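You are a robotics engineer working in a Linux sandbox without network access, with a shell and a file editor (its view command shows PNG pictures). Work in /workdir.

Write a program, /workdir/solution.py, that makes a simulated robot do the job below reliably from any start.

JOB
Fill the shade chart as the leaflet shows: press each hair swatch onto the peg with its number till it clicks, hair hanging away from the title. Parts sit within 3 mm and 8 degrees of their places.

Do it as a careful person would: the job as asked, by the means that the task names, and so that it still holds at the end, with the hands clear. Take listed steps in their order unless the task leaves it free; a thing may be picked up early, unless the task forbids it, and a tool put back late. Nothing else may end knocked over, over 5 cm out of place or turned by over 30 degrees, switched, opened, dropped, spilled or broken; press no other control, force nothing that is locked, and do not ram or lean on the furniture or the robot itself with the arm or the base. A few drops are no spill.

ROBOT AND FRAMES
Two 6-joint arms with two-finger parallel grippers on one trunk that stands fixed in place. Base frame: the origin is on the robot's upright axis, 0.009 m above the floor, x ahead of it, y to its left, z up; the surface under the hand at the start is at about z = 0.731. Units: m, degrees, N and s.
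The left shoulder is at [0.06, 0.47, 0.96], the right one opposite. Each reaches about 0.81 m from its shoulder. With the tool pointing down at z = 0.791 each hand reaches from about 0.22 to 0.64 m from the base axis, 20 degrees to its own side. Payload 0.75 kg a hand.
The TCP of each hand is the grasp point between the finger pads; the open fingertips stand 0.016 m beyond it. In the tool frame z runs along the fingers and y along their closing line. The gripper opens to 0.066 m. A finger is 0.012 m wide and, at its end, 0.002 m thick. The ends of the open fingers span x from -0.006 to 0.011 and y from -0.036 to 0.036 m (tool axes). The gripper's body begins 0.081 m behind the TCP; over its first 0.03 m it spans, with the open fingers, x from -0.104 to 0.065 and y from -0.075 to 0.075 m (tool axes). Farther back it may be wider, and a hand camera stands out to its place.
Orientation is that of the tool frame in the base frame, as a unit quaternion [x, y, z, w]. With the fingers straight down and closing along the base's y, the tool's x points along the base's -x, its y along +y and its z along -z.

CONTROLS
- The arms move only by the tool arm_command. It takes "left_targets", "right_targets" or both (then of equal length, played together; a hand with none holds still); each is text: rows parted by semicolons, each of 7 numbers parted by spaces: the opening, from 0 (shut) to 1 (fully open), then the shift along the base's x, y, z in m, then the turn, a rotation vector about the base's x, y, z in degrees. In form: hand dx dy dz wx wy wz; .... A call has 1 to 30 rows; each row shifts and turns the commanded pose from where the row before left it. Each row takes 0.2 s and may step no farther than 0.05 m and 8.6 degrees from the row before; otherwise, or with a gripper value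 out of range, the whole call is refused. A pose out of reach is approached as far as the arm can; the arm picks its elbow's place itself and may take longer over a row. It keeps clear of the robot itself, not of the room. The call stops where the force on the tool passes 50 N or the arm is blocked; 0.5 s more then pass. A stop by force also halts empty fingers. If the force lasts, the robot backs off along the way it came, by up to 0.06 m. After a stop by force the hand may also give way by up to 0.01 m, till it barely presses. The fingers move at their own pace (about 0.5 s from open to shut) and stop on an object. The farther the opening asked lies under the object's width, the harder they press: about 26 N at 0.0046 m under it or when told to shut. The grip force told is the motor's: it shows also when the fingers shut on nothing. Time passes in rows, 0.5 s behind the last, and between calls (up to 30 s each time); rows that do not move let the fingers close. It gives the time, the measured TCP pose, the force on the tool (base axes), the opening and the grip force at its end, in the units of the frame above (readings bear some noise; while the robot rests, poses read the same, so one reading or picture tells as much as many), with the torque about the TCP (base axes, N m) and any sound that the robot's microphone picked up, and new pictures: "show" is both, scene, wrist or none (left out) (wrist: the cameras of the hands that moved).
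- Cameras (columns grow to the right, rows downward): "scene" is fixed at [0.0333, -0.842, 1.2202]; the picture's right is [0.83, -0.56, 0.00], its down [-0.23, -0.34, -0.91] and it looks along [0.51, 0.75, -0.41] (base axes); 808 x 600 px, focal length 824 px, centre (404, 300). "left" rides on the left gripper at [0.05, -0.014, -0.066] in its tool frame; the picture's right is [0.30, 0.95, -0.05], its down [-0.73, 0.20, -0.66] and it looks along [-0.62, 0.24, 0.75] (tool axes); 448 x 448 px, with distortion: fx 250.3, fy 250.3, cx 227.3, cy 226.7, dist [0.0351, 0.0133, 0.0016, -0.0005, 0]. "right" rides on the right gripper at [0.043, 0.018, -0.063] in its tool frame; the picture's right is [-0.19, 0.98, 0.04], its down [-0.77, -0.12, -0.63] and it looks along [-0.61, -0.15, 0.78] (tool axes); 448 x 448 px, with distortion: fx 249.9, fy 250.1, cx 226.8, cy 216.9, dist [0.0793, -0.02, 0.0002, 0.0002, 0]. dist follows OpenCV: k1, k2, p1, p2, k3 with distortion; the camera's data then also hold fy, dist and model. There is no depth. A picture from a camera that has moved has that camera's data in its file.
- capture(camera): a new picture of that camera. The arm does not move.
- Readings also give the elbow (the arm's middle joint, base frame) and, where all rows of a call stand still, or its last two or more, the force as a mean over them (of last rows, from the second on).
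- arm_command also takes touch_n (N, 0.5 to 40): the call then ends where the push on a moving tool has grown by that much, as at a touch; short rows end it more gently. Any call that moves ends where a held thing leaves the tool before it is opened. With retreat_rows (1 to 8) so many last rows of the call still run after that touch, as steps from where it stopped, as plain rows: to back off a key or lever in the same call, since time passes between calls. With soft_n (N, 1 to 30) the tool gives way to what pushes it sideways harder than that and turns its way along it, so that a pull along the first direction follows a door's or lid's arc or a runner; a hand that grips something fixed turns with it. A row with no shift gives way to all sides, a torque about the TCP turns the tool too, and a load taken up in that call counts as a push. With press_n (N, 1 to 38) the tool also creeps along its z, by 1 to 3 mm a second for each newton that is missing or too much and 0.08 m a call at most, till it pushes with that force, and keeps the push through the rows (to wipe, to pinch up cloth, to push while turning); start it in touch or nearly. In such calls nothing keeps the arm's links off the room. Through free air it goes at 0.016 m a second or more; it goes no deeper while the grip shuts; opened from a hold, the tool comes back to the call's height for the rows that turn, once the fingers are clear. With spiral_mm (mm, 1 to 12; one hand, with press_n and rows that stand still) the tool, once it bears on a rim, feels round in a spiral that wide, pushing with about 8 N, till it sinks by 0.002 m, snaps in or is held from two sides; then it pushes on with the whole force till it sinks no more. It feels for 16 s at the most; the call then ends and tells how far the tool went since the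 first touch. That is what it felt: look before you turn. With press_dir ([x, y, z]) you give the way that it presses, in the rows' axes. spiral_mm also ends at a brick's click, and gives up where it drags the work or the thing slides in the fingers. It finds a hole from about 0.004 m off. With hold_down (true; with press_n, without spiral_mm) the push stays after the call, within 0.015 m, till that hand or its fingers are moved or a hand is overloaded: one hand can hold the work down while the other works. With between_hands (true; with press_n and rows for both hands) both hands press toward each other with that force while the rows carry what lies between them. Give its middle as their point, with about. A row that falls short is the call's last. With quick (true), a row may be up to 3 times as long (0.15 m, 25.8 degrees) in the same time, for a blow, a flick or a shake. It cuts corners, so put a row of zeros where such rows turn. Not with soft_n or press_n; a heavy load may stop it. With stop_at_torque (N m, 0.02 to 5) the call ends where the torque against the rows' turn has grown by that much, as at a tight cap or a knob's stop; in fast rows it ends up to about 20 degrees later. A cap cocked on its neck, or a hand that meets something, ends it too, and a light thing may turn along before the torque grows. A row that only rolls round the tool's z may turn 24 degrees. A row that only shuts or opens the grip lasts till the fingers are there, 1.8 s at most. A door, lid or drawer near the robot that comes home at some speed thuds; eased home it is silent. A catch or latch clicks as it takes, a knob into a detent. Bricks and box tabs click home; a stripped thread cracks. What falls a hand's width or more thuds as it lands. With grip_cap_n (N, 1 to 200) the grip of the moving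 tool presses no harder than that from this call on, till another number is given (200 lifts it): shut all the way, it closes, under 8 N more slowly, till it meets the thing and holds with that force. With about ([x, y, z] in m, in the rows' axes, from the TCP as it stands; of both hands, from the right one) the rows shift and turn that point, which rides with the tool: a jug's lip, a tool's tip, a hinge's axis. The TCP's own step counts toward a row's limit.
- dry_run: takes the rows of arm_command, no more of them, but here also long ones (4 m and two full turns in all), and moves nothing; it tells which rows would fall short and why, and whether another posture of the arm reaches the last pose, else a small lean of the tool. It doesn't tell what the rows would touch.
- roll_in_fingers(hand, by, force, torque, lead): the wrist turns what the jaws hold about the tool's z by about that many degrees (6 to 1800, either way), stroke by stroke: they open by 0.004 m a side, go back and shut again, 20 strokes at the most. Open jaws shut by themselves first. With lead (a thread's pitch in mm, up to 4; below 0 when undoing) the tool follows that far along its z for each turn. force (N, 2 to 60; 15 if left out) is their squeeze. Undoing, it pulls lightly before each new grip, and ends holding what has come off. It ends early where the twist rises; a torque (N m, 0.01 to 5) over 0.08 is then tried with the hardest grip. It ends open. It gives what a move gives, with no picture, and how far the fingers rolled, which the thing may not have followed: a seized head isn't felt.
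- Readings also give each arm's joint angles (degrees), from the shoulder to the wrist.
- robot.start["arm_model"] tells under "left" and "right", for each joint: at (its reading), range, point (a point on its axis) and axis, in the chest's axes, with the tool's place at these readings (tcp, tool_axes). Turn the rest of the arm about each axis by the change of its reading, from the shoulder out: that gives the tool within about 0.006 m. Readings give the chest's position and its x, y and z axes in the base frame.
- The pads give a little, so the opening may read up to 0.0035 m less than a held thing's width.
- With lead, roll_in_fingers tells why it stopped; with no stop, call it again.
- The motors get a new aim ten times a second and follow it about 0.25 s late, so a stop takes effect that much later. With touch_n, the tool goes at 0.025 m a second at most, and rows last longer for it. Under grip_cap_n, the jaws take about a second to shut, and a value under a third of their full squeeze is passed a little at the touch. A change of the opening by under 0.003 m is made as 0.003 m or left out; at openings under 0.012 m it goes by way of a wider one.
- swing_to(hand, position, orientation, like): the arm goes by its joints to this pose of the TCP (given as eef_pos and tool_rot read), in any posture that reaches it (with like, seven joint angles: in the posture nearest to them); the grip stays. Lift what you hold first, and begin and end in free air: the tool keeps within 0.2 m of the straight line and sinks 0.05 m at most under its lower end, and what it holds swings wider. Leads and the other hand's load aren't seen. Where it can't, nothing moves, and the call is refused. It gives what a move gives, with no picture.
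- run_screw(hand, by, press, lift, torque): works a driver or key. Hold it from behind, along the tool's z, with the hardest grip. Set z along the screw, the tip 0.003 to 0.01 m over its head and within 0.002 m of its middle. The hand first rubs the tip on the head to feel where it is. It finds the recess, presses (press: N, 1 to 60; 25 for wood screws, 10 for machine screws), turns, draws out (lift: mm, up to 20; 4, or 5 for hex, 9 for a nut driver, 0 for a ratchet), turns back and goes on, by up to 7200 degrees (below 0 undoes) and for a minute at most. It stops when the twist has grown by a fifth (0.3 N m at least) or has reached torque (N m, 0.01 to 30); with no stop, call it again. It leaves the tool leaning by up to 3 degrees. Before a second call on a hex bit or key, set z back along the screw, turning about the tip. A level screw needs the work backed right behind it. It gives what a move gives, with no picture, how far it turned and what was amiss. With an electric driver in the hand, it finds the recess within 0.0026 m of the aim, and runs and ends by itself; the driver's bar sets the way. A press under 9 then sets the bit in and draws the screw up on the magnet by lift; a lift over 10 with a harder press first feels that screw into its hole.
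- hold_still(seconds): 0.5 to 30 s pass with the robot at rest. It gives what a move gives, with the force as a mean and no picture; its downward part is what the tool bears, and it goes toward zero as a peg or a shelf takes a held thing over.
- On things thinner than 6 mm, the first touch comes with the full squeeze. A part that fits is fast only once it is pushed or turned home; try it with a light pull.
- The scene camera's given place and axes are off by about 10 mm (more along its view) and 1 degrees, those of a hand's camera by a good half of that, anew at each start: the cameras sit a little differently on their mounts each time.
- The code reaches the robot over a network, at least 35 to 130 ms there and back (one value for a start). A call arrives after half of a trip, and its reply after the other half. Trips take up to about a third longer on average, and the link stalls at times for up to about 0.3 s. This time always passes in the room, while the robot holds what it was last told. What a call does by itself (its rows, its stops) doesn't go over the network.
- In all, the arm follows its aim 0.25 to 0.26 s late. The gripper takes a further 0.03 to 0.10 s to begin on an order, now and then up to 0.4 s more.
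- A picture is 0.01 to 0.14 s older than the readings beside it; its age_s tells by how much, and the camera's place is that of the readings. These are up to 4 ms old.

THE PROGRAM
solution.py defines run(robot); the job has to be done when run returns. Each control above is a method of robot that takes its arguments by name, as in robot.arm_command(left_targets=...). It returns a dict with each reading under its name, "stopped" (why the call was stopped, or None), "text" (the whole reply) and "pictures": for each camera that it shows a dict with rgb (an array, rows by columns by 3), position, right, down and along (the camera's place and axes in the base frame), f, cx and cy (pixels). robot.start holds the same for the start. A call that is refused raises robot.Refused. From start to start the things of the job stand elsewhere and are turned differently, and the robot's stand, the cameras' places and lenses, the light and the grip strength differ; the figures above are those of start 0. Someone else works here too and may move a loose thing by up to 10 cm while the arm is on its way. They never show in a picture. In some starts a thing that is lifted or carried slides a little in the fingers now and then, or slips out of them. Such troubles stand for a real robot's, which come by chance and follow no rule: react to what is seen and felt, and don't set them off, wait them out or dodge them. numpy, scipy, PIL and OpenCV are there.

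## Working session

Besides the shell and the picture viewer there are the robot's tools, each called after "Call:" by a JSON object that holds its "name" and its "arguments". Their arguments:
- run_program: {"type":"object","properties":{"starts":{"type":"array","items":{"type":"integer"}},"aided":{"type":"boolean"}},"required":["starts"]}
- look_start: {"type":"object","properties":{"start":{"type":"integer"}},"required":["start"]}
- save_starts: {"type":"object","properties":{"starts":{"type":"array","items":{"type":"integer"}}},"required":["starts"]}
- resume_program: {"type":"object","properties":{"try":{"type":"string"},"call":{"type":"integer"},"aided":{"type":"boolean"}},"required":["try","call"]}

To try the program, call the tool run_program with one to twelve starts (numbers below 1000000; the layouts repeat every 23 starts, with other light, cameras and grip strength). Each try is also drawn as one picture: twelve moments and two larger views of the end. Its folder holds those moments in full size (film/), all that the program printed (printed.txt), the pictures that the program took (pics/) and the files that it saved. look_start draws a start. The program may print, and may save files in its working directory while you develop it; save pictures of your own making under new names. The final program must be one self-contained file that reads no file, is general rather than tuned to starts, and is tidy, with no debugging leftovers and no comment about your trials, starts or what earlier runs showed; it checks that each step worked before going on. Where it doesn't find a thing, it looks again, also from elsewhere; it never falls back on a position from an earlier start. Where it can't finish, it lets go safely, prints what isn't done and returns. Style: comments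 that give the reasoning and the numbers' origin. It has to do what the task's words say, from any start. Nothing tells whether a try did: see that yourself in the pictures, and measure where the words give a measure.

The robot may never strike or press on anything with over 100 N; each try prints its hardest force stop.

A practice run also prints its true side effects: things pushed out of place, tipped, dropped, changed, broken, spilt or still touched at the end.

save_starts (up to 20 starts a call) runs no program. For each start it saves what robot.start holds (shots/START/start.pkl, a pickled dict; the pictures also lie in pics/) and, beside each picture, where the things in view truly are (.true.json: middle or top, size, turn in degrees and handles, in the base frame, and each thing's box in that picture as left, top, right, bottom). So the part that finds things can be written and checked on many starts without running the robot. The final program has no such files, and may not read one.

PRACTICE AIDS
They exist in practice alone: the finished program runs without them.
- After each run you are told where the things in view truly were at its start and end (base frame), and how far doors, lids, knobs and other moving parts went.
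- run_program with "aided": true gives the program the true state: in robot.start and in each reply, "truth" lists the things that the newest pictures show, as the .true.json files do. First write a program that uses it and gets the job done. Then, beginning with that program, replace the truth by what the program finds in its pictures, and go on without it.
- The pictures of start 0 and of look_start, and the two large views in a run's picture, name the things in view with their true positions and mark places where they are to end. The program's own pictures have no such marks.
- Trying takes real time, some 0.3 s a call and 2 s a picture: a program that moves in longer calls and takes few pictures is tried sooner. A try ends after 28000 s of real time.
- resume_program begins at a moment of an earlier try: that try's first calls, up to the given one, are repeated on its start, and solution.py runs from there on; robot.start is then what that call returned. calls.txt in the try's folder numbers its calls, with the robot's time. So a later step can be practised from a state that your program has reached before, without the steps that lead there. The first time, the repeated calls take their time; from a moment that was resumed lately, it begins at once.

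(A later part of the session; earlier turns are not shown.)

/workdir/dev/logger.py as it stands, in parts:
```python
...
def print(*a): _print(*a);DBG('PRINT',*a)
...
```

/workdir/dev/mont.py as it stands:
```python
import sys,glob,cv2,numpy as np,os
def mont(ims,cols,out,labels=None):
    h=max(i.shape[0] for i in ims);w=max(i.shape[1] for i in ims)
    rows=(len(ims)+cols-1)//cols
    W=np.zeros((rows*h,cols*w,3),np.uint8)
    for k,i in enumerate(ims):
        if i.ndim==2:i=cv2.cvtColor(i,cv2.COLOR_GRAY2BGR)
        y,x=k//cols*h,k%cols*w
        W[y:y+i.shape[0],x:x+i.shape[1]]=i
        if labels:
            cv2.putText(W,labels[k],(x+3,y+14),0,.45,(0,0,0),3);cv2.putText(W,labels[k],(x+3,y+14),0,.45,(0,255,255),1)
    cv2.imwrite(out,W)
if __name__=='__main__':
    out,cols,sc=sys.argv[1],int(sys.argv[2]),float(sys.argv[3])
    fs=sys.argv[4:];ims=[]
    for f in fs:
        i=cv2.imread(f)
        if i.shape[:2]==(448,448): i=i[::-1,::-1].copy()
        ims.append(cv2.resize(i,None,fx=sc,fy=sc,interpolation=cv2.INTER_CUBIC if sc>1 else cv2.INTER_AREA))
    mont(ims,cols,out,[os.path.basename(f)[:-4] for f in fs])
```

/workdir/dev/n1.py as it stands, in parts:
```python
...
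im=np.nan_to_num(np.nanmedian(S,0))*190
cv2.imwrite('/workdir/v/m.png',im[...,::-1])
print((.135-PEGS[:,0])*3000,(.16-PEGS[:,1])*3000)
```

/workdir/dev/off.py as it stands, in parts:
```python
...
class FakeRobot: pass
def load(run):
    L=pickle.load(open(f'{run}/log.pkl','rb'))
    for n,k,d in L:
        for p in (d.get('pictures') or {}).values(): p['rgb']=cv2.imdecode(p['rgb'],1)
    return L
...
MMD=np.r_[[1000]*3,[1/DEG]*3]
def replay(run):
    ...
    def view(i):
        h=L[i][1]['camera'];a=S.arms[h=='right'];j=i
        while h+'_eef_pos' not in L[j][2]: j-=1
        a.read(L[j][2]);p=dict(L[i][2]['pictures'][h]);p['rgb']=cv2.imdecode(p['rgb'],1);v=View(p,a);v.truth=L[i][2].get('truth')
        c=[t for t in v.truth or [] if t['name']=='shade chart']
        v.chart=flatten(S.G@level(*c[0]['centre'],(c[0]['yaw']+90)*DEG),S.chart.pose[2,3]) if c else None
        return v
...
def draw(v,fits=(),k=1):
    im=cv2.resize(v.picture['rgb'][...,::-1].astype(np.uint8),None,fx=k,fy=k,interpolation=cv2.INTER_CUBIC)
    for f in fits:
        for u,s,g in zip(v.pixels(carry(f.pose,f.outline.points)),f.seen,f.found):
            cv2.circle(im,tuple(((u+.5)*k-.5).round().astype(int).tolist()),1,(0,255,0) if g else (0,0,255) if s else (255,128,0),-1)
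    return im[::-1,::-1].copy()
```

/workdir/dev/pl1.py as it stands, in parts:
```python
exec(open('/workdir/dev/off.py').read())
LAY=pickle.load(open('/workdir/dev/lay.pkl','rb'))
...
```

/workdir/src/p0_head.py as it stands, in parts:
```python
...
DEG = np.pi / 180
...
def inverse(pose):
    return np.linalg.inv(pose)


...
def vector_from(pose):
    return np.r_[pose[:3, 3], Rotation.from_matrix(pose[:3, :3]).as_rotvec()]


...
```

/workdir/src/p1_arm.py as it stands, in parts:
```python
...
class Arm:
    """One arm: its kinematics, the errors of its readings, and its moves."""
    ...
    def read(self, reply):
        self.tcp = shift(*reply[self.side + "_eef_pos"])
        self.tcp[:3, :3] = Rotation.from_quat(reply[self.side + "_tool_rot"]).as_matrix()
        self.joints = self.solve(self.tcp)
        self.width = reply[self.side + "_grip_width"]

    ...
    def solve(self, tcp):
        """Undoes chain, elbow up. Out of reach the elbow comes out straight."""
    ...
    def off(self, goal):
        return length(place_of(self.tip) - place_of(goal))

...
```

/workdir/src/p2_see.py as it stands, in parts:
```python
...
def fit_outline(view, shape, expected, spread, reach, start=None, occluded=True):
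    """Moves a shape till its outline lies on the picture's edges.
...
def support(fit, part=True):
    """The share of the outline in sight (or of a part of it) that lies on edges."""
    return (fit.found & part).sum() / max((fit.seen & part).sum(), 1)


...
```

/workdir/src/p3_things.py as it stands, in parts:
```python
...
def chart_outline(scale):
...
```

```bash
cd /workdir && cat > dev/f3.py <<'EOF'
exec(open('/workdir/dev/off.py').read())
run,h,lo,hi=sys.argv[1],sys.argv[2],int(sys.argv[3]),int(sys.argv[4])
L=pickle.load(open(f'/workdir/runs/{run}/log.pkl','rb'));r=FakeRobot();r.start=L[0][2]
a=Arm(r,h);aim=a.tcp.copy()
for i,(n,k,d) in enumerate(L):
    if h+'_targets' not in k: continue
    q0=a.solve(aim);j0=a.joints;p0=aim[:3,3].copy();t0=a.tcp[:3,3].copy()
    rows=k[h+'_targets'].split(';')
    for row in rows:
        v=np.array(row.split(),float);aim[:3,3]+=v[1:4];aim[:3,:3]=Rotation.from_rotvec(v[4:]*DEG).as_matrix()@aim[:3,:3]
    a.read(d);q=a.solve(aim)
    if lo<=i<=hi: print(i,'%2d'%len(rows),'daim',((q-q0)/DEG)[[0,1,2,4]].round(1),'dq',((a.joints-j0)/DEG)[[0,1,2,4]].round(1),'lead',((q-a.joints)/DEG)[[0,1,2,4]],'cart',((aim-a.tcp)[:3,3]*1000).round(1),d[h+'_wrist_force'],d['stopped'] or '')
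    if d['stopped']: aim=a.tcp.copy()
EOF
python3 dev/f3.py 010_start1 right 326 340; python3 dev/f3.py 010_start1 left 341 354;  python3 dev/f3.py 010_start1 left 78 88
cat > dev/v2.py <<'EOF'
exec(open('/workdir/dev/off.py').read())
S=replay('010_start1');ims=[];lab=[]
for i in (88,353,391,336):
    v=S.view(i);o=chart_outline(S.chart.scale)
    f=fit_outline(v,lambda e:o,v.chart,[.02]*3+[3*DEG]*3,12);print(i,support(f),f.found.sum(),vector_from(inverse(v.chart)@f.pose)*MMD)
    ims.append(draw(v,[f],2));lab.append(str(i))
mont(ims,2,'/workdir/v/m.png',lab)
EOF
python3 dev/v2.py
```

```text
326 30 daim [ 30.8  27.2 -31.5  -9.7] dq [ 30.8  28.8 -33.1  -7.7] lead [-0.02 -0.44  0.98 -2.58] cart [ 3.4  2.3 -0.2] [-9.5, -4.9, 0.8] 
327  5 daim [ 2.   4.  -6.2  1.9] dq [ 2.1  3.9 -6.4  2. ] lead [-0.15 -0.38  1.13 -2.62] cart [ 2.9  2.  -1.4] [-10.2, -6.3, 1.4] 
329  4 daim [ 0.1  3.3  1.6 -5.6] dq [ 0.1  3.1  1.5 -5.6] lead [-0.12 -0.22  1.19 -2.61] cart [ 1.9  1.4 -2.8] [3.1, 2.1, 2.3] 
330  3 daim [ 0.  -1.4  0.3 -0.1] dq [ 0.  -0.1  0.1 -0. ] lead [-0.13 -1.59  1.36 -2.65] cart [4.4 4.  9.1] [7.4, 3.9, -4.5] 
331  3 daim [-0.3  2.8 -1.  -2.3] dq [-0.1  1.4 -0.5 -2.3] lead [-0.35 -0.21  0.82 -2.63] cart [ 4.4  1.5 -1. ] [-3.8, -2.1, 2.1] 
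332  2 daim [-0.  -0.   0.3  0.2] dq [-0.   0.  -0.   0.2] lead [-0.32 -0.27  1.2  -2.63] cart [ 3.  -0.2 -2.3] [-4.5, -1.6, 2.0] 
333  3 daim [0. 0. 0. 0.] dq [ 0.  0. -0.  0.] lead [-0.34 -0.3   1.21 -2.63] cart [ 2.6  0.5 -2.1] [-4.5, -3.0, 2.1] 
334  4 daim [ 0.1 -4.6 -0.2  4. ] dq [-0.  -2.9  0.   3.8] lead [-0.21 -2.01  1.05 -2.45] cart [ 6.5  4.7 14.4] [5.2, 3.1, -6.4] 
335 30 daim [ 27.3   5.6 -12.7  19.9] dq [ 27.1   2.2 -10.1  16.6] lead [ 0.02  1.36 -1.53  0.85] cart [ 0.7  1.6 -5.1] [1.1, 2.0, 3.3] 
337  5 daim [-1.7  4.   1.1 -3. ] dq [-1.4  3.7  0.8 -2.6] lead [-0.28  1.61 -1.27  0.47] cart [ 1.5 -0.3 -8.8] [0.4, 0.0, 9.1] 
338  2 daim [-0.1 -0.4  0.7 -1.7] dq [-0.2 -0.3  0.8 -1.1] lead [-0.15  1.51 -1.33 -0.12] cart [ 3.3  1.6 -8.1] [2.4, 4.6, 12.0] 
339  2 daim [ 0.2  0.1 -0.2 -0.6] dq [ 0.1 -0.  -0.1 -0.3] lead [ 0.    1.66 -1.48 -0.36] cart [ 3.4  2.8 -9. ] [-6.7, -11.0, 13.5] 
340  3 daim [0. 0. 0. 0.] dq [ 0.   0.4  0.3 -0.7] lead [-0.04  1.3  -1.76  0.29] cart [ 2.9  3.9 -4.1] [-5.2, -7.2, 9.4] 
343 17 daim [-60.1  63.3 -75.5  12.2] dq [-59.7  63.8 -74.7  11.3] lead [ 0.16  0.24 -0.07 -0.39] cart [ 0.4 -1.1 -2. ] [-6.8, 13.1, 0.8] 
345  4 daim [ 0.1  2.7  1.5 -4.1] dq [-0.1  2.5  1.1 -3.7] lead [ 0.33  0.53  0.32 -0.71] cart [-0.1  0.9 -6.7] [0.5, -1.4, 3.4] 
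346  2 daim [ 0.1 -1.4 -0.8  0.6] dq [ 0.1  0.  -0.   0. ] lead [ 0.36 -0.88 -0.46 -0.15] cart [ 3.4 -4.4 10.8] [2.2, -3.0, -4.3] 
347  4 daim [ 0.   2.9  0.6 -3. ] dq [ 0.   1.6 -0.1 -2.4] lead [ 0.38  0.43  0.24 -0.71] cart [ 1.5  1.1 -5.4] [-0.9, 2.4, 3.2] 
348  2 daim [ 0.  -0.2  0.5  0.2] dq [-0.   0.   0.7 -0.1] lead [ 0.42  0.24  0.08 -0.37] cart [ 1.6  0.8 -2.8] [3.1, -5.5, 1.7] 
349  2 daim [ 0.  -0.2 -0.9  0.4] dq [ 0.1 -0.1 -0.4  0.6] lead [ 0.39  0.06 -0.33 -0.57] cart [ 2.7 -2.7  1.1] [0.3, -1.2, 0.3] 
350  3 daim [0. 0. 0. 0.] dq [ 0.   0.  -0.1 -0.3] lead [ 0.36  0.02 -0.27 -0.23] cart [ 2.  -1.5  1.2] [3.7, -8.0, 0.6] 
351  4 daim [ 0.  -3.7 -0.9  3.9] dq [ 0.1 -2.1 -1.   3.9] lead [ 0.31 -1.58 -0.22 -0.2 ] cart [ 3.2 -5.1 16.4] [2.1, -2.7, -6.4] 
352  9 daim [21.5  1.4 -0.7  0.7] dq [21.8 -0.9 -0.4  0.6] lead [-0.01  0.74 -0.43 -0.08] cart [-0.6 -1.6 -5. ] [-1.2, 1.9, 2.3] 
354  3 daim [0. 0. 0. 0.] dq [ 0.  -0.1  0.2 -0.2] lead [-0.02  0.82 -0.59  0.08] cart [-0.8 -1.9 -5. ] [1.3, -0.8, -0.2] 
79 14 daim [ 48.8  22.  -32.3  18.5] dq [ 48.9  20.8 -32.1  18.3] lead [ 0.05  1.14 -1.16 -0.05] cart [ 4.4 -0.9 -4.3] [-10.9, 2.0, 1.6] 
81  6 daim [ 0.1  3.5  1.7 -5. ] dq [ 0.1  3.4  1.  -4.9] lead [ 0.07  1.26 -0.55 -0.12] cart [ 0.   0.3 -8.1] [1.3, 0.5, 3.8] 
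82  4 daim [ 0.   2.6  0.1 -2.7] dq [-0.   2.6  0.3 -2.9] lead [ 0.13  1.27 -0.75  0.05] cart [ 0.4  0.3 -7.6] [3.3, -1.2, 2.4] 
83  2 daim [ 0.1 -0.  -0.6  0.4] dq [ 0.  -0.   0.1  0.3] lead [ 0.16  1.26 -1.38  0.2 ] cart [ 4.2 -0.2 -4.9] [-7.5, 1.0, 2.7] 
84  2 daim [ 0.  -0.  -0.3 -0.4] dq [-0.  -0.   0.1 -0.7] lead [ 0.2   1.25 -1.77  0.5 ] cart [ 5.9  0.2 -3.2] [-5.2, 0.9, 3.4] 
85  3 daim [0. 0. 0. 0.] dq [ 0.   0.  -0.1  0.1] lead [ 0.2   1.23 -1.65  0.41] cart [ 5.5  0.2 -3.5] [-10.4, 2.0, 2.0] 
86  4 daim [ 0.  -4.8 -0.2  3.7] dq [-0.  -3.  -0.8  4.3] lead [ 0.21 -0.6  -1.07 -0.22] cart [ 9.5 -0.2  9.7] [0.3, 0.0, -7.0] 
87 10 daim [-26.4   3.6  -8.5   5.7] dq [-26.2   2.1  -9.    6.2] lead [ 0.    0.95 -0.54 -0.74] cart [ 2.4 -2.2 -5.9] [-5.7, 3.7, 2.9] 
88 0.8235294117647058 98 [-0.37  0.84 -0.34  0.49 -0.02 -0.48]
353 0.7885714285714286 138 [-0.38  0.98  0.    0.08 -0.05 -0.47]
391 0.7988165680473372 135 [-0.4   1.12  0.03 -0.02  0.03 -0.5 ]
336 0.9269406392694064 203 [-0.09  1.25  0.16  0.19  0.09 -0.43]
```

View /workdir/v/m.png

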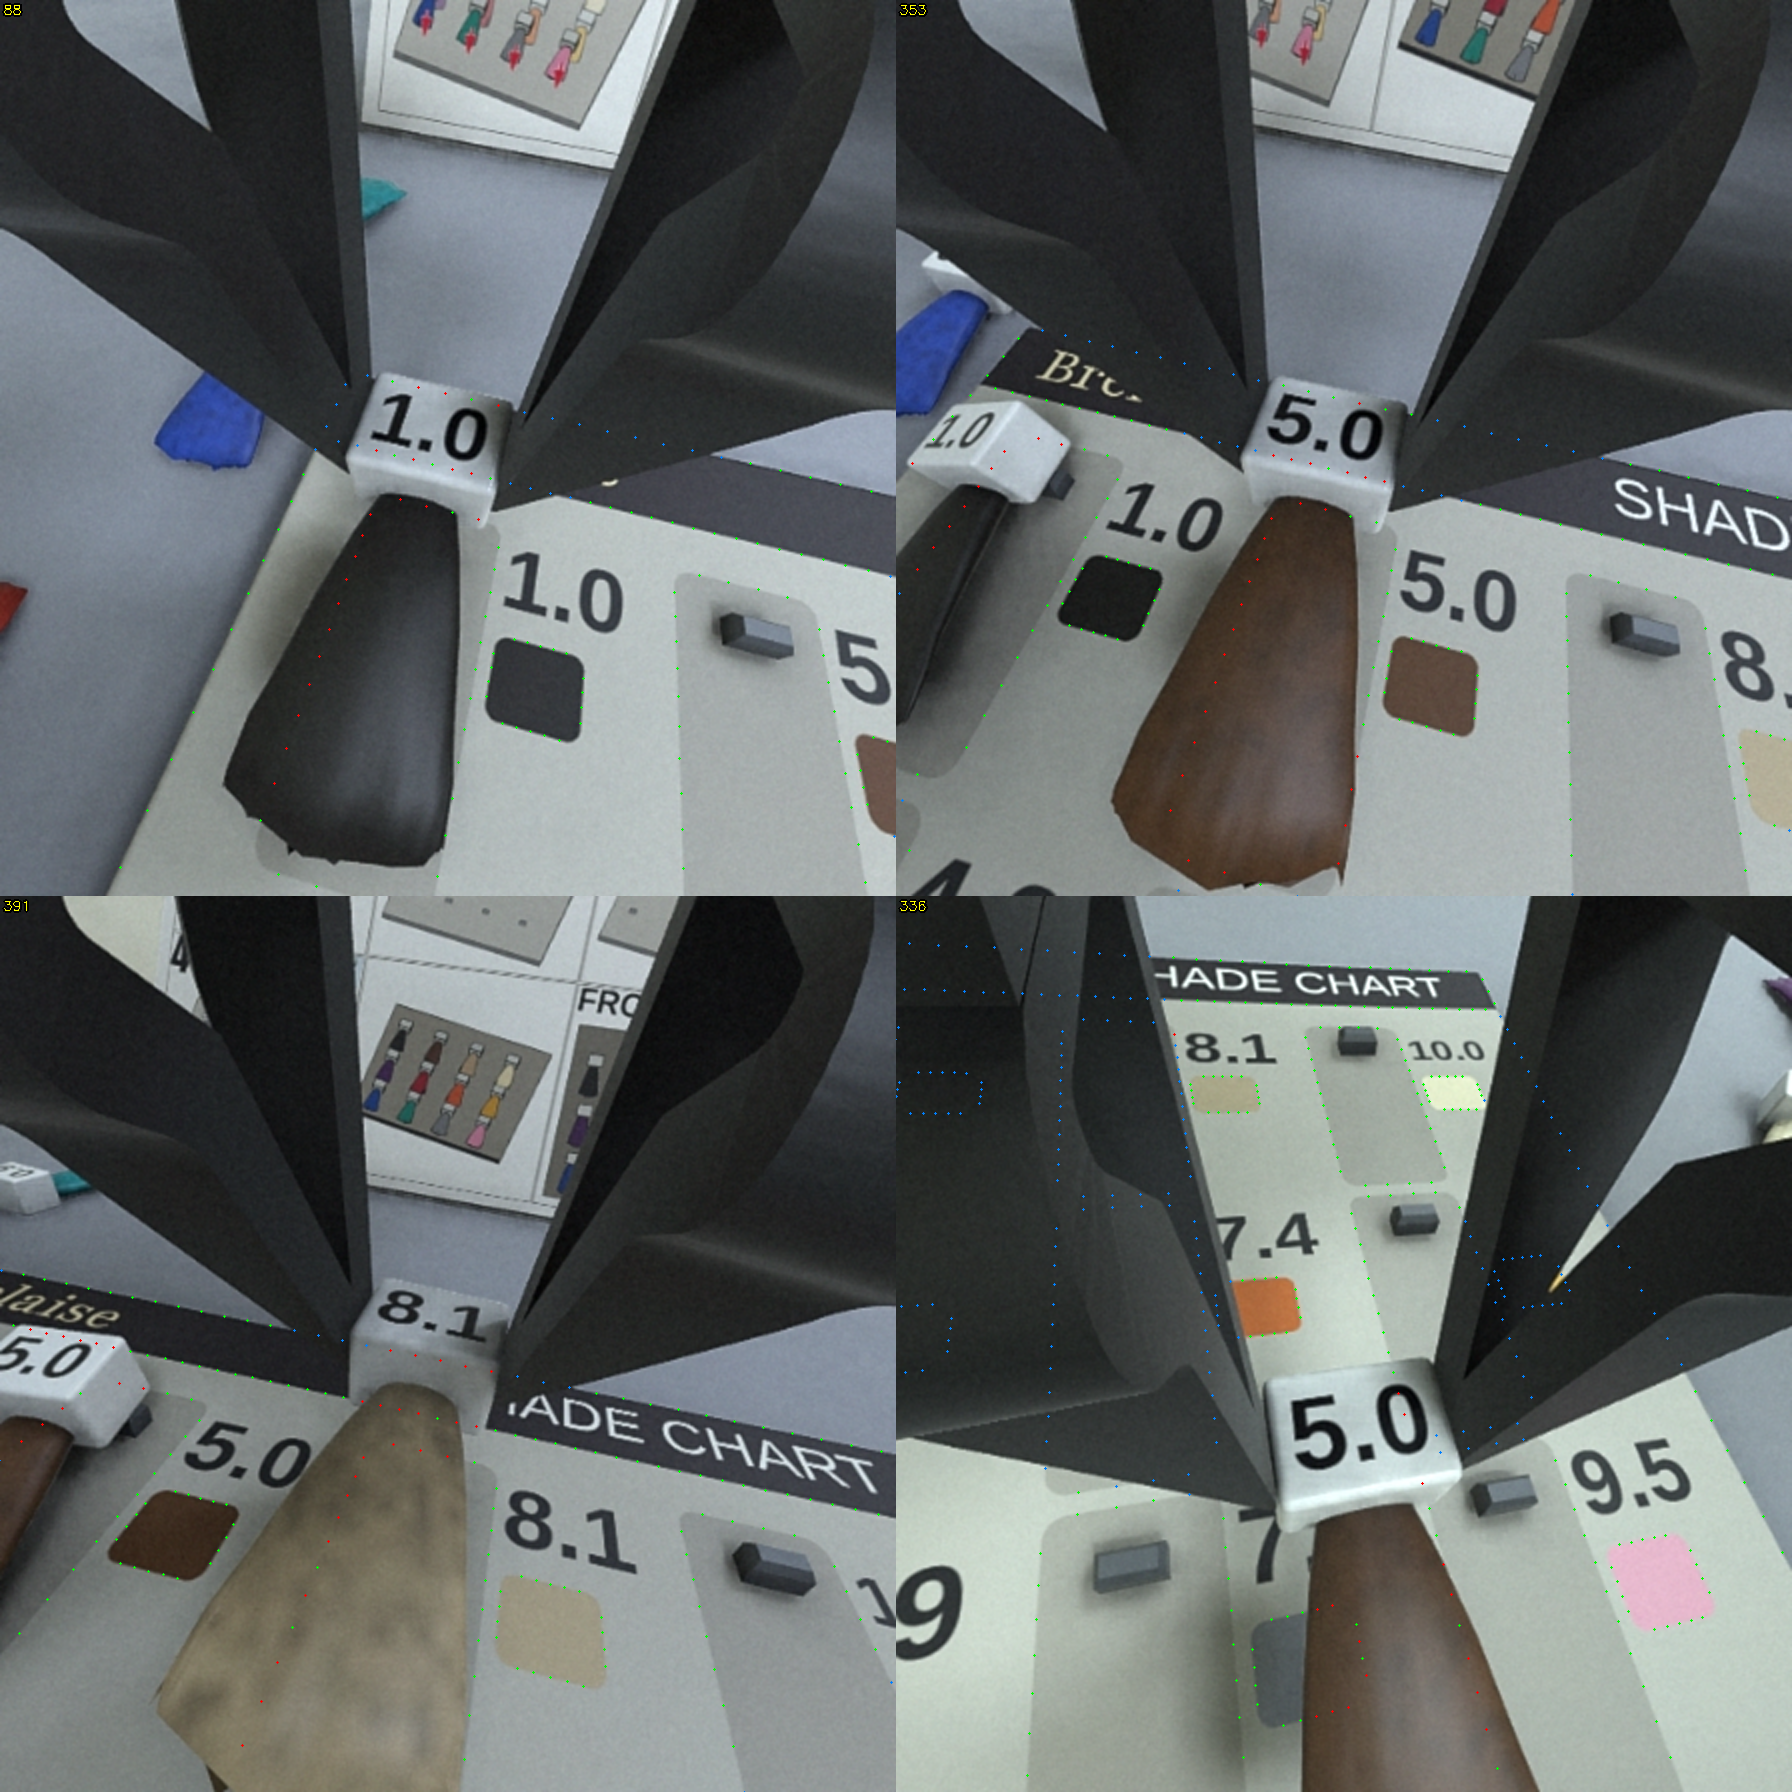

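```bash
cd /workdir && wc -l src/*.py dev/*.py && cat src/p0_head.py src/p1_arm.py
```

```text
    97 src/p0_head.py
   204 src/p1_arm.py
   233 src/p2_see.py
   106 src/p3_things.py
   131 src/p4_chart.py
   114 src/p5_swatch.py
   201 src/p6_scene.py
   121 src/p7_plan.py
   171 src/p8_job.py
    13 dev/c0.py
    56 dev/c1.py
    20 dev/d1.py
    12 dev/d2.py
    22 dev/e1.py
    44 dev/e2.py
    38 dev/e3.py
    20 dev/e4.py
     8 dev/e5.py
    62 dev/f1.py
    19 dev/f2.py
    13 dev/f3.py
    11 dev/k1.py
    29 dev/k2.py
    12 dev/l1.py
    10 dev/l2.py
     9 dev/l3.py
    12 dev/l4.py
    54 dev/logger.py
    22 dev/mk.py
    20 dev/mont.py
    10 dev/n1.py
    23 dev/n2.py
    22 dev/n3.py
    53 dev/off.py
    27 dev/pl1.py
    12 dev/s1.py
    54 dev/s2.py
    25 dev/s3.py
    32 dev/s4.py
    28 dev/s5.py
    18 dev/s6.py
    11 dev/show.py
     7 dev/v1.py
     7 dev/v2.py
    32 dev/x0.py
  2245 total
"""Fill the shade chart: press the twelve hair swatches onto their numbered pegs."""

import itertools
from collections import namedtuple

import cv2
import numpy as np
from scipy.optimize import least_squares, linear_sum_assignment
from scipy.spatial.transform import Rotation

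DEG = np.pi / 180
X, Y, Z = np.eye(3)


class Setback(Exception):
    """A step did not work out; the caller looks again and tries anew."""


# ---------------------------------------------------------------------------
# Geometry. Poses are 4 x 4 matrices; most helpers also take stacks of them.
# ---------------------------------------------------------------------------

def shift(x=0.0, y=0.0, z=0.0):
    offset = np.stack(np.broadcast_arrays(x, y, z), -1)
    pose = np.tile(np.eye(4), offset.shape[:-1] + (1, 1))
    pose[..., :3, 3] = offset
    return pose


def turn(axis, angle):
    i, j = {"x": (1, 2), "y": (2, 0), "z": (0, 1)}[axis]
    pose = np.tile(np.eye(4), np.shape(angle) + (1, 1))
    pose[..., i, i] = pose[..., j, j] = np.cos(angle)
    pose[..., j, i] = np.sin(angle)
    pose[..., i, j] = -np.sin(angle)
    return pose


def level(x, y, z, yaw):
    """The pose of a thing that lies flat."""
    return shift(x, y, z) @ turn("z", yaw)


def inverse(pose):
    return np.linalg.inv(pose)


def place_of(pose):
    return pose[..., :3, 3]


def yaw_of(pose):
    return np.arctan2(pose[..., 1, 0], pose[..., 0, 0])


def tilt_of(pose):
    return np.arccos(np.clip(pose[..., 2, 2], -1, 1))


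def carry(pose, points):
    """Points (n x 3) given in the pose's frame, in the frame that the pose is given in."""
    return points @ np.swapaxes(pose[..., :3, :3], -1, -2) + pose[..., None, :3, 3]


def pose_from(vector):
    """A pose from a shift and a rotation vector; vector_from undoes it."""
    pose = shift(*vector[:3])
    pose[:3, :3] = Rotation.from_rotvec(vector[3:6]).as_matrix()
    return pose


def vector_from(pose):
    return np.r_[pose[:3, 3], Rotation.from_matrix(pose[:3, :3]).as_rotvec()]


def length(vectors):
    return np.linalg.norm(vectors, axis=-1)


def unit(vectors):
    return vectors / (length(vectors)[..., None] + 1e-12)


def wrap(angle):
    return (angle + np.pi) % (2 * np.pi) - np.pi


def apart(pose, other):
    """Distance of two poses as seen from above."""
    return length(pose[..., :2, 3] - other[..., :2, 3])


def grid(*axes):
    """All combinations of the axes' values, one to a row."""
    return np.stack(np.meshgrid(*axes, indexing="ij"), -1).reshape(-1, len(axes)).astype(float)


# ---------------------------------------------------------------------------
# The arms
# ---------------------------------------------------------------------------

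FULL_OPENING = 0.066
# Hand poses are those of the "tip", the middle between the fingers' ends. The robot's data put
# it 0.016 beyond the TCP, and the ends' span (x from -0.006 to 0.011) is off centre.
TIP = shift(0.004, 0, 0.016)
POINTING_DOWN = turn("y", np.pi)
# Joint ranges of arm_model in the angles of Arm.chain, less 2 to 5 degrees. Elbow and wrist
# also stay bent by some degrees, since they lose a direction of motion when straight.
JOINT_MIN = np.array([-120, -125, 14, -110, 18, -171]) * DEG
JOINT_MAX = np.array([120, -11, 150, 110, 118, 171]) * DEG
# Friction leaves each joint about this far behind its aim (read pose against commanded pose).
DEAD_BAND = np.array([0.12, 0.70, 0.42, 0.20, 0.30, 0.30]) * DEG


def stance(yaw=0.0, pitch=0.0, roll=0.0):
    """Fingers down and closing along y; pitch points them ahead, roll to the left."""
    return turn("z", yaw) @ turn("y", -np.asarray(pitch)) @ turn("x", roll) @ POINTING_DOWN


class Arm:
    """One arm: its kinematics, the errors of its readings, and its moves."""

    def __init__(self, robot, side):
        self.robot, self.side = robot, side
        self.sign = 1 if side == "left" else -1
        model = robot.start["arm_model"][side]
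        shoulder, elbow, wrist = np.array(model["point"])[[1, 3, 5]]
        self.shoulder = shoulder + robot.start["chest position"]
        self.links = length(np.diff([shoulder, elbow, wrist, model["tcp"]], axis=0))
        self.base_error = np.eye(4)
        self.joint_error = np.zeros(6)
        self.sag = np.zeros(3)
        self.tip_in_tool = TIP
        self.lead = np.zeros(6)     # how far each joint's aim is ahead of the joint
        self.opening = FULL_OPENING
        self.read(robot.start)
        self.wanted = self.joints
        self.camera = inverse(self.tcp @ TIP) @ told_pose(robot.start["pictures"][side])

    def read(self, reply):
        self.tcp = shift(*reply[self.side + "_eef_pos"])
        self.tcp[:3, :3] = Rotation.from_quat(reply[self.side + "_tool_rot"]).as_matrix()
        self.joints = self.solve(self.tcp)
        self.width = reply[self.side + "_grip_width"]

    def chain(self, joints):
        """The TCP of an ideal arm. At zero it points straight ahead."""
        q = np.moveaxis(joints, -1, 0)
        upper, fore, hand = self.links
        return (shift(*self.shoulder) @ turn("z", q[0]) @ turn("y", q[1]) @ shift(upper)
                @ turn("y", q[2]) @ shift(fore) @ turn("x", q[3]) @ turn("y", q[4])
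                @ turn("x", q[5]) @ shift(hand) @ turn("y", np.pi / 2))

    def solve(self, tcp):
        """Undoes chain, elbow up. Out of reach the elbow comes out straight."""
        upper, fore, hand = self.links
        wrist = place_of(tcp) - hand * tcp[..., :3, 2] - self.shoulder
        reach = length(wrist)
        waist = np.arctan2(wrist[..., 1], wrist[..., 0])
        dip = -np.arcsin(wrist[..., 2] / reach)
        up = np.arccos(np.clip((upper**2 + reach**2 - fore**2) / (2 * upper * reach), -1, 1))
        down = np.arccos(np.clip((fore**2 + reach**2 - upper**2) / (2 * fore * reach), -1, 1))
        rest = turn("y", -dip - down) @ turn("z", -waist) @ tcp @ turn("y", -np.pi / 2)
        return np.stack([waist, dip - up, up + down,
                         np.arctan2(rest[..., 1, 0], -rest[..., 2, 0]),
                         np.arccos(np.clip(rest[..., 0, 0], -1, 1)),
                         np.arctan2(rest[..., 0, 1], rest[..., 0, 2])], -1)

    def misreading(self, joints):
        """True less read joint angles: a fixed error, and bending by the weight's lever."""
        q = np.moveaxis(joints, -1, 0)
        fore = q[1] + q[2]
        hand = np.cos(fore) * np.cos(q[4]) - np.sin(fore) * np.cos(q[3]) * np.sin(q[4])
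        elbow = np.cos(fore) + 0.25 * hand
        roll = np.cos(fore) * np.sin(q[3]) * np.sin(q[4])
        wrist = np.cos(fore) * np.cos(q[3]) * np.cos(q[4]) - np.sin(fore) * np.sin(q[4])
        bend = [0 * fore, self.sag[0] * (1.6 * np.cos(q[1]) + elbow), self.sag[1] * elbow,
                -self.sag[2] * roll, self.sag[2] * wrist, 0 * fore]
        return self.joint_error + np.stack(bend, -1)

    def tip_at(self, joints):
        return self.base_error @ self.chain(joints + self.misreading(joints)) @ self.tip_in_tool

    def joints_for(self, tip):
        true = self.solve(inverse(self.base_error) @ tip @ inverse(self.tip_in_tool))
        return true - self.misreading(true - self.misreading(true))

    @property
    def tip(self):
        return self.tip_at(self.joints)

    def slack(self, tip):
        """The least angle that any joint has left at this pose; below zero out of reach."""
        joints = self.joints_for(tip)
        return np.minimum(joints - JOINT_MIN, JOINT_MAX - joints).min(-1)

    def path(self, start, goal, stride=0.035):
        """Tip poses from start to goal, one for each row.

        Seen from above the wrist goes straight, so it stays in reach. Height, pitch and roll
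        change evenly, so a held swatch stays level; the yaw goes the way round that the last
        joint allows.
        """
        ends = []
        behind = self.links[2] + TIP[2, 3]
        for tip in (start, goal):
            yaw, nose, roll = Rotation.from_matrix((tip @ POINTING_DOWN)[:3, :3]).as_euler("ZYX")
            joints = self.joints_for(tip)
            wound = joints[0] - joints[5]
            wrist = place_of(tip @ shift(z=-behind))
            ends.append([*wrist[:2], tip[2, 3], wound + wrap(yaw - wound), -nose, roll])
        change = np.diff(ends, axis=0)[0]
        travel = max(length(change[:3]), length(place_of(goal) - place_of(start)))
        rows = int(max(travel / stride, length(change[3:]) / (7 * DEG))) + 1
        steps = np.linspace(*ends, rows + 1)[1:].T
        tips = shift(*steps[:2]) @ stance(*steps[3:]) @ shift(z=behind)
        tips[:, 2, 3] = steps[2]
        return tips

    def rows_along(self, tips):
        """Command rows that lead each joint by its dead band in the way it is going."""
        self.wanted, rows = self.joints, []
        aim = self.chain(self.joints + self.lead)
        for joints in self.joints_for(tips):
            self.lead = np.clip(self.lead + 2 * (joints - self.wanted), -DEAD_BAND, DEAD_BAND)
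            self.wanted, last, aim = joints, aim, self.chain(joints + self.lead)
            step = np.r_[place_of(aim) - place_of(last), vector_from(aim @ inverse(last))[3:] / DEG]
            parts = int(max(length(step[:3]) / 0.049, length(step[3:]) / 8.5)) + 1
            rows += [[self.opening / FULL_OPENING, *step / parts]] * parts
        return rows

    def rest(self, rows):
        return [[self.opening / FULL_OPENING] + [0] * 6] * rows

    def move(self, goal, stride=0.035):
        drive({self: self.path(self.tip, goal, stride)})

    def off(self, goal):
        return length(place_of(self.tip) - place_of(goal))

    def settle(self, goal, within=0.001, tries=3):
        """Moves slowly, and again, till the readings agree with the goal."""
        for _ in range(tries):
            self.move(goal, stride=0.008)
            if self.off(goal) < within:
                break

    def stay(self, rows, **options):
        text = row_text(self.rest(rows))
        reply = self.robot.arm_command(**{self.side + "_targets": text}, **options)
        self.read(reply)
        if reply["stopped"]:
            self.lead = np.zeros(6)     # a stop sets the aim to where the arm is
        return reply

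    def grip(self, opening):
        self.opening = opening
        self.stay(3)

    def look(self):
        picture = self.robot.capture(camera=self.side)["pictures"][self.side]
        return View(picture, self)


def told_pose(picture):
    pose = shift(*picture["position"])
    axes = np.stack([picture["right"], picture["down"], picture["along"]], 1)
    pose[:3, :3] = Rotation.from_matrix(axes).as_matrix()
    return pose


def row_text(rows):
    return "; ".join(" ".join(f"{value:.5f}" for value in row) for row in rows)


def drive(paths, loaded=False):
    """Runs one or both arms along their tip poses; a row at rest lets them catch up.

    In free air, what an arm then lacks beyond its dead band is sag, and stays in its aim. Under
    load it is counted as lead, so that the next move takes it back.
    """
    rows = {arm: arm.rows_along(tips) for arm, tips in paths.items()}
    count = max(map(len, rows.values())) + 1
    rows = {arm: own + arm.rest(count - len(own)) for arm, own in rows.items()}
    robot = next(iter(rows)).robot
    for at in range(0, count, 30):
        reply = robot.arm_command(**{arm.side + "_targets": row_text(rows[arm][at:at + 30])
                                     for arm in rows})
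        for arm in rows:
            arm.read(reply)
        if reply["stopped"]:
            for arm in rows:
                arm.lead = np.zeros(6)
            raise Setback(reply["stopped"])
    for arm in rows:
        arm.lead = arm.lead + arm.wanted - arm.joints
        if not loaded:
            arm.lead = np.clip(arm.lead, -DEAD_BAND, DEAD_BAND)
    return reply
```

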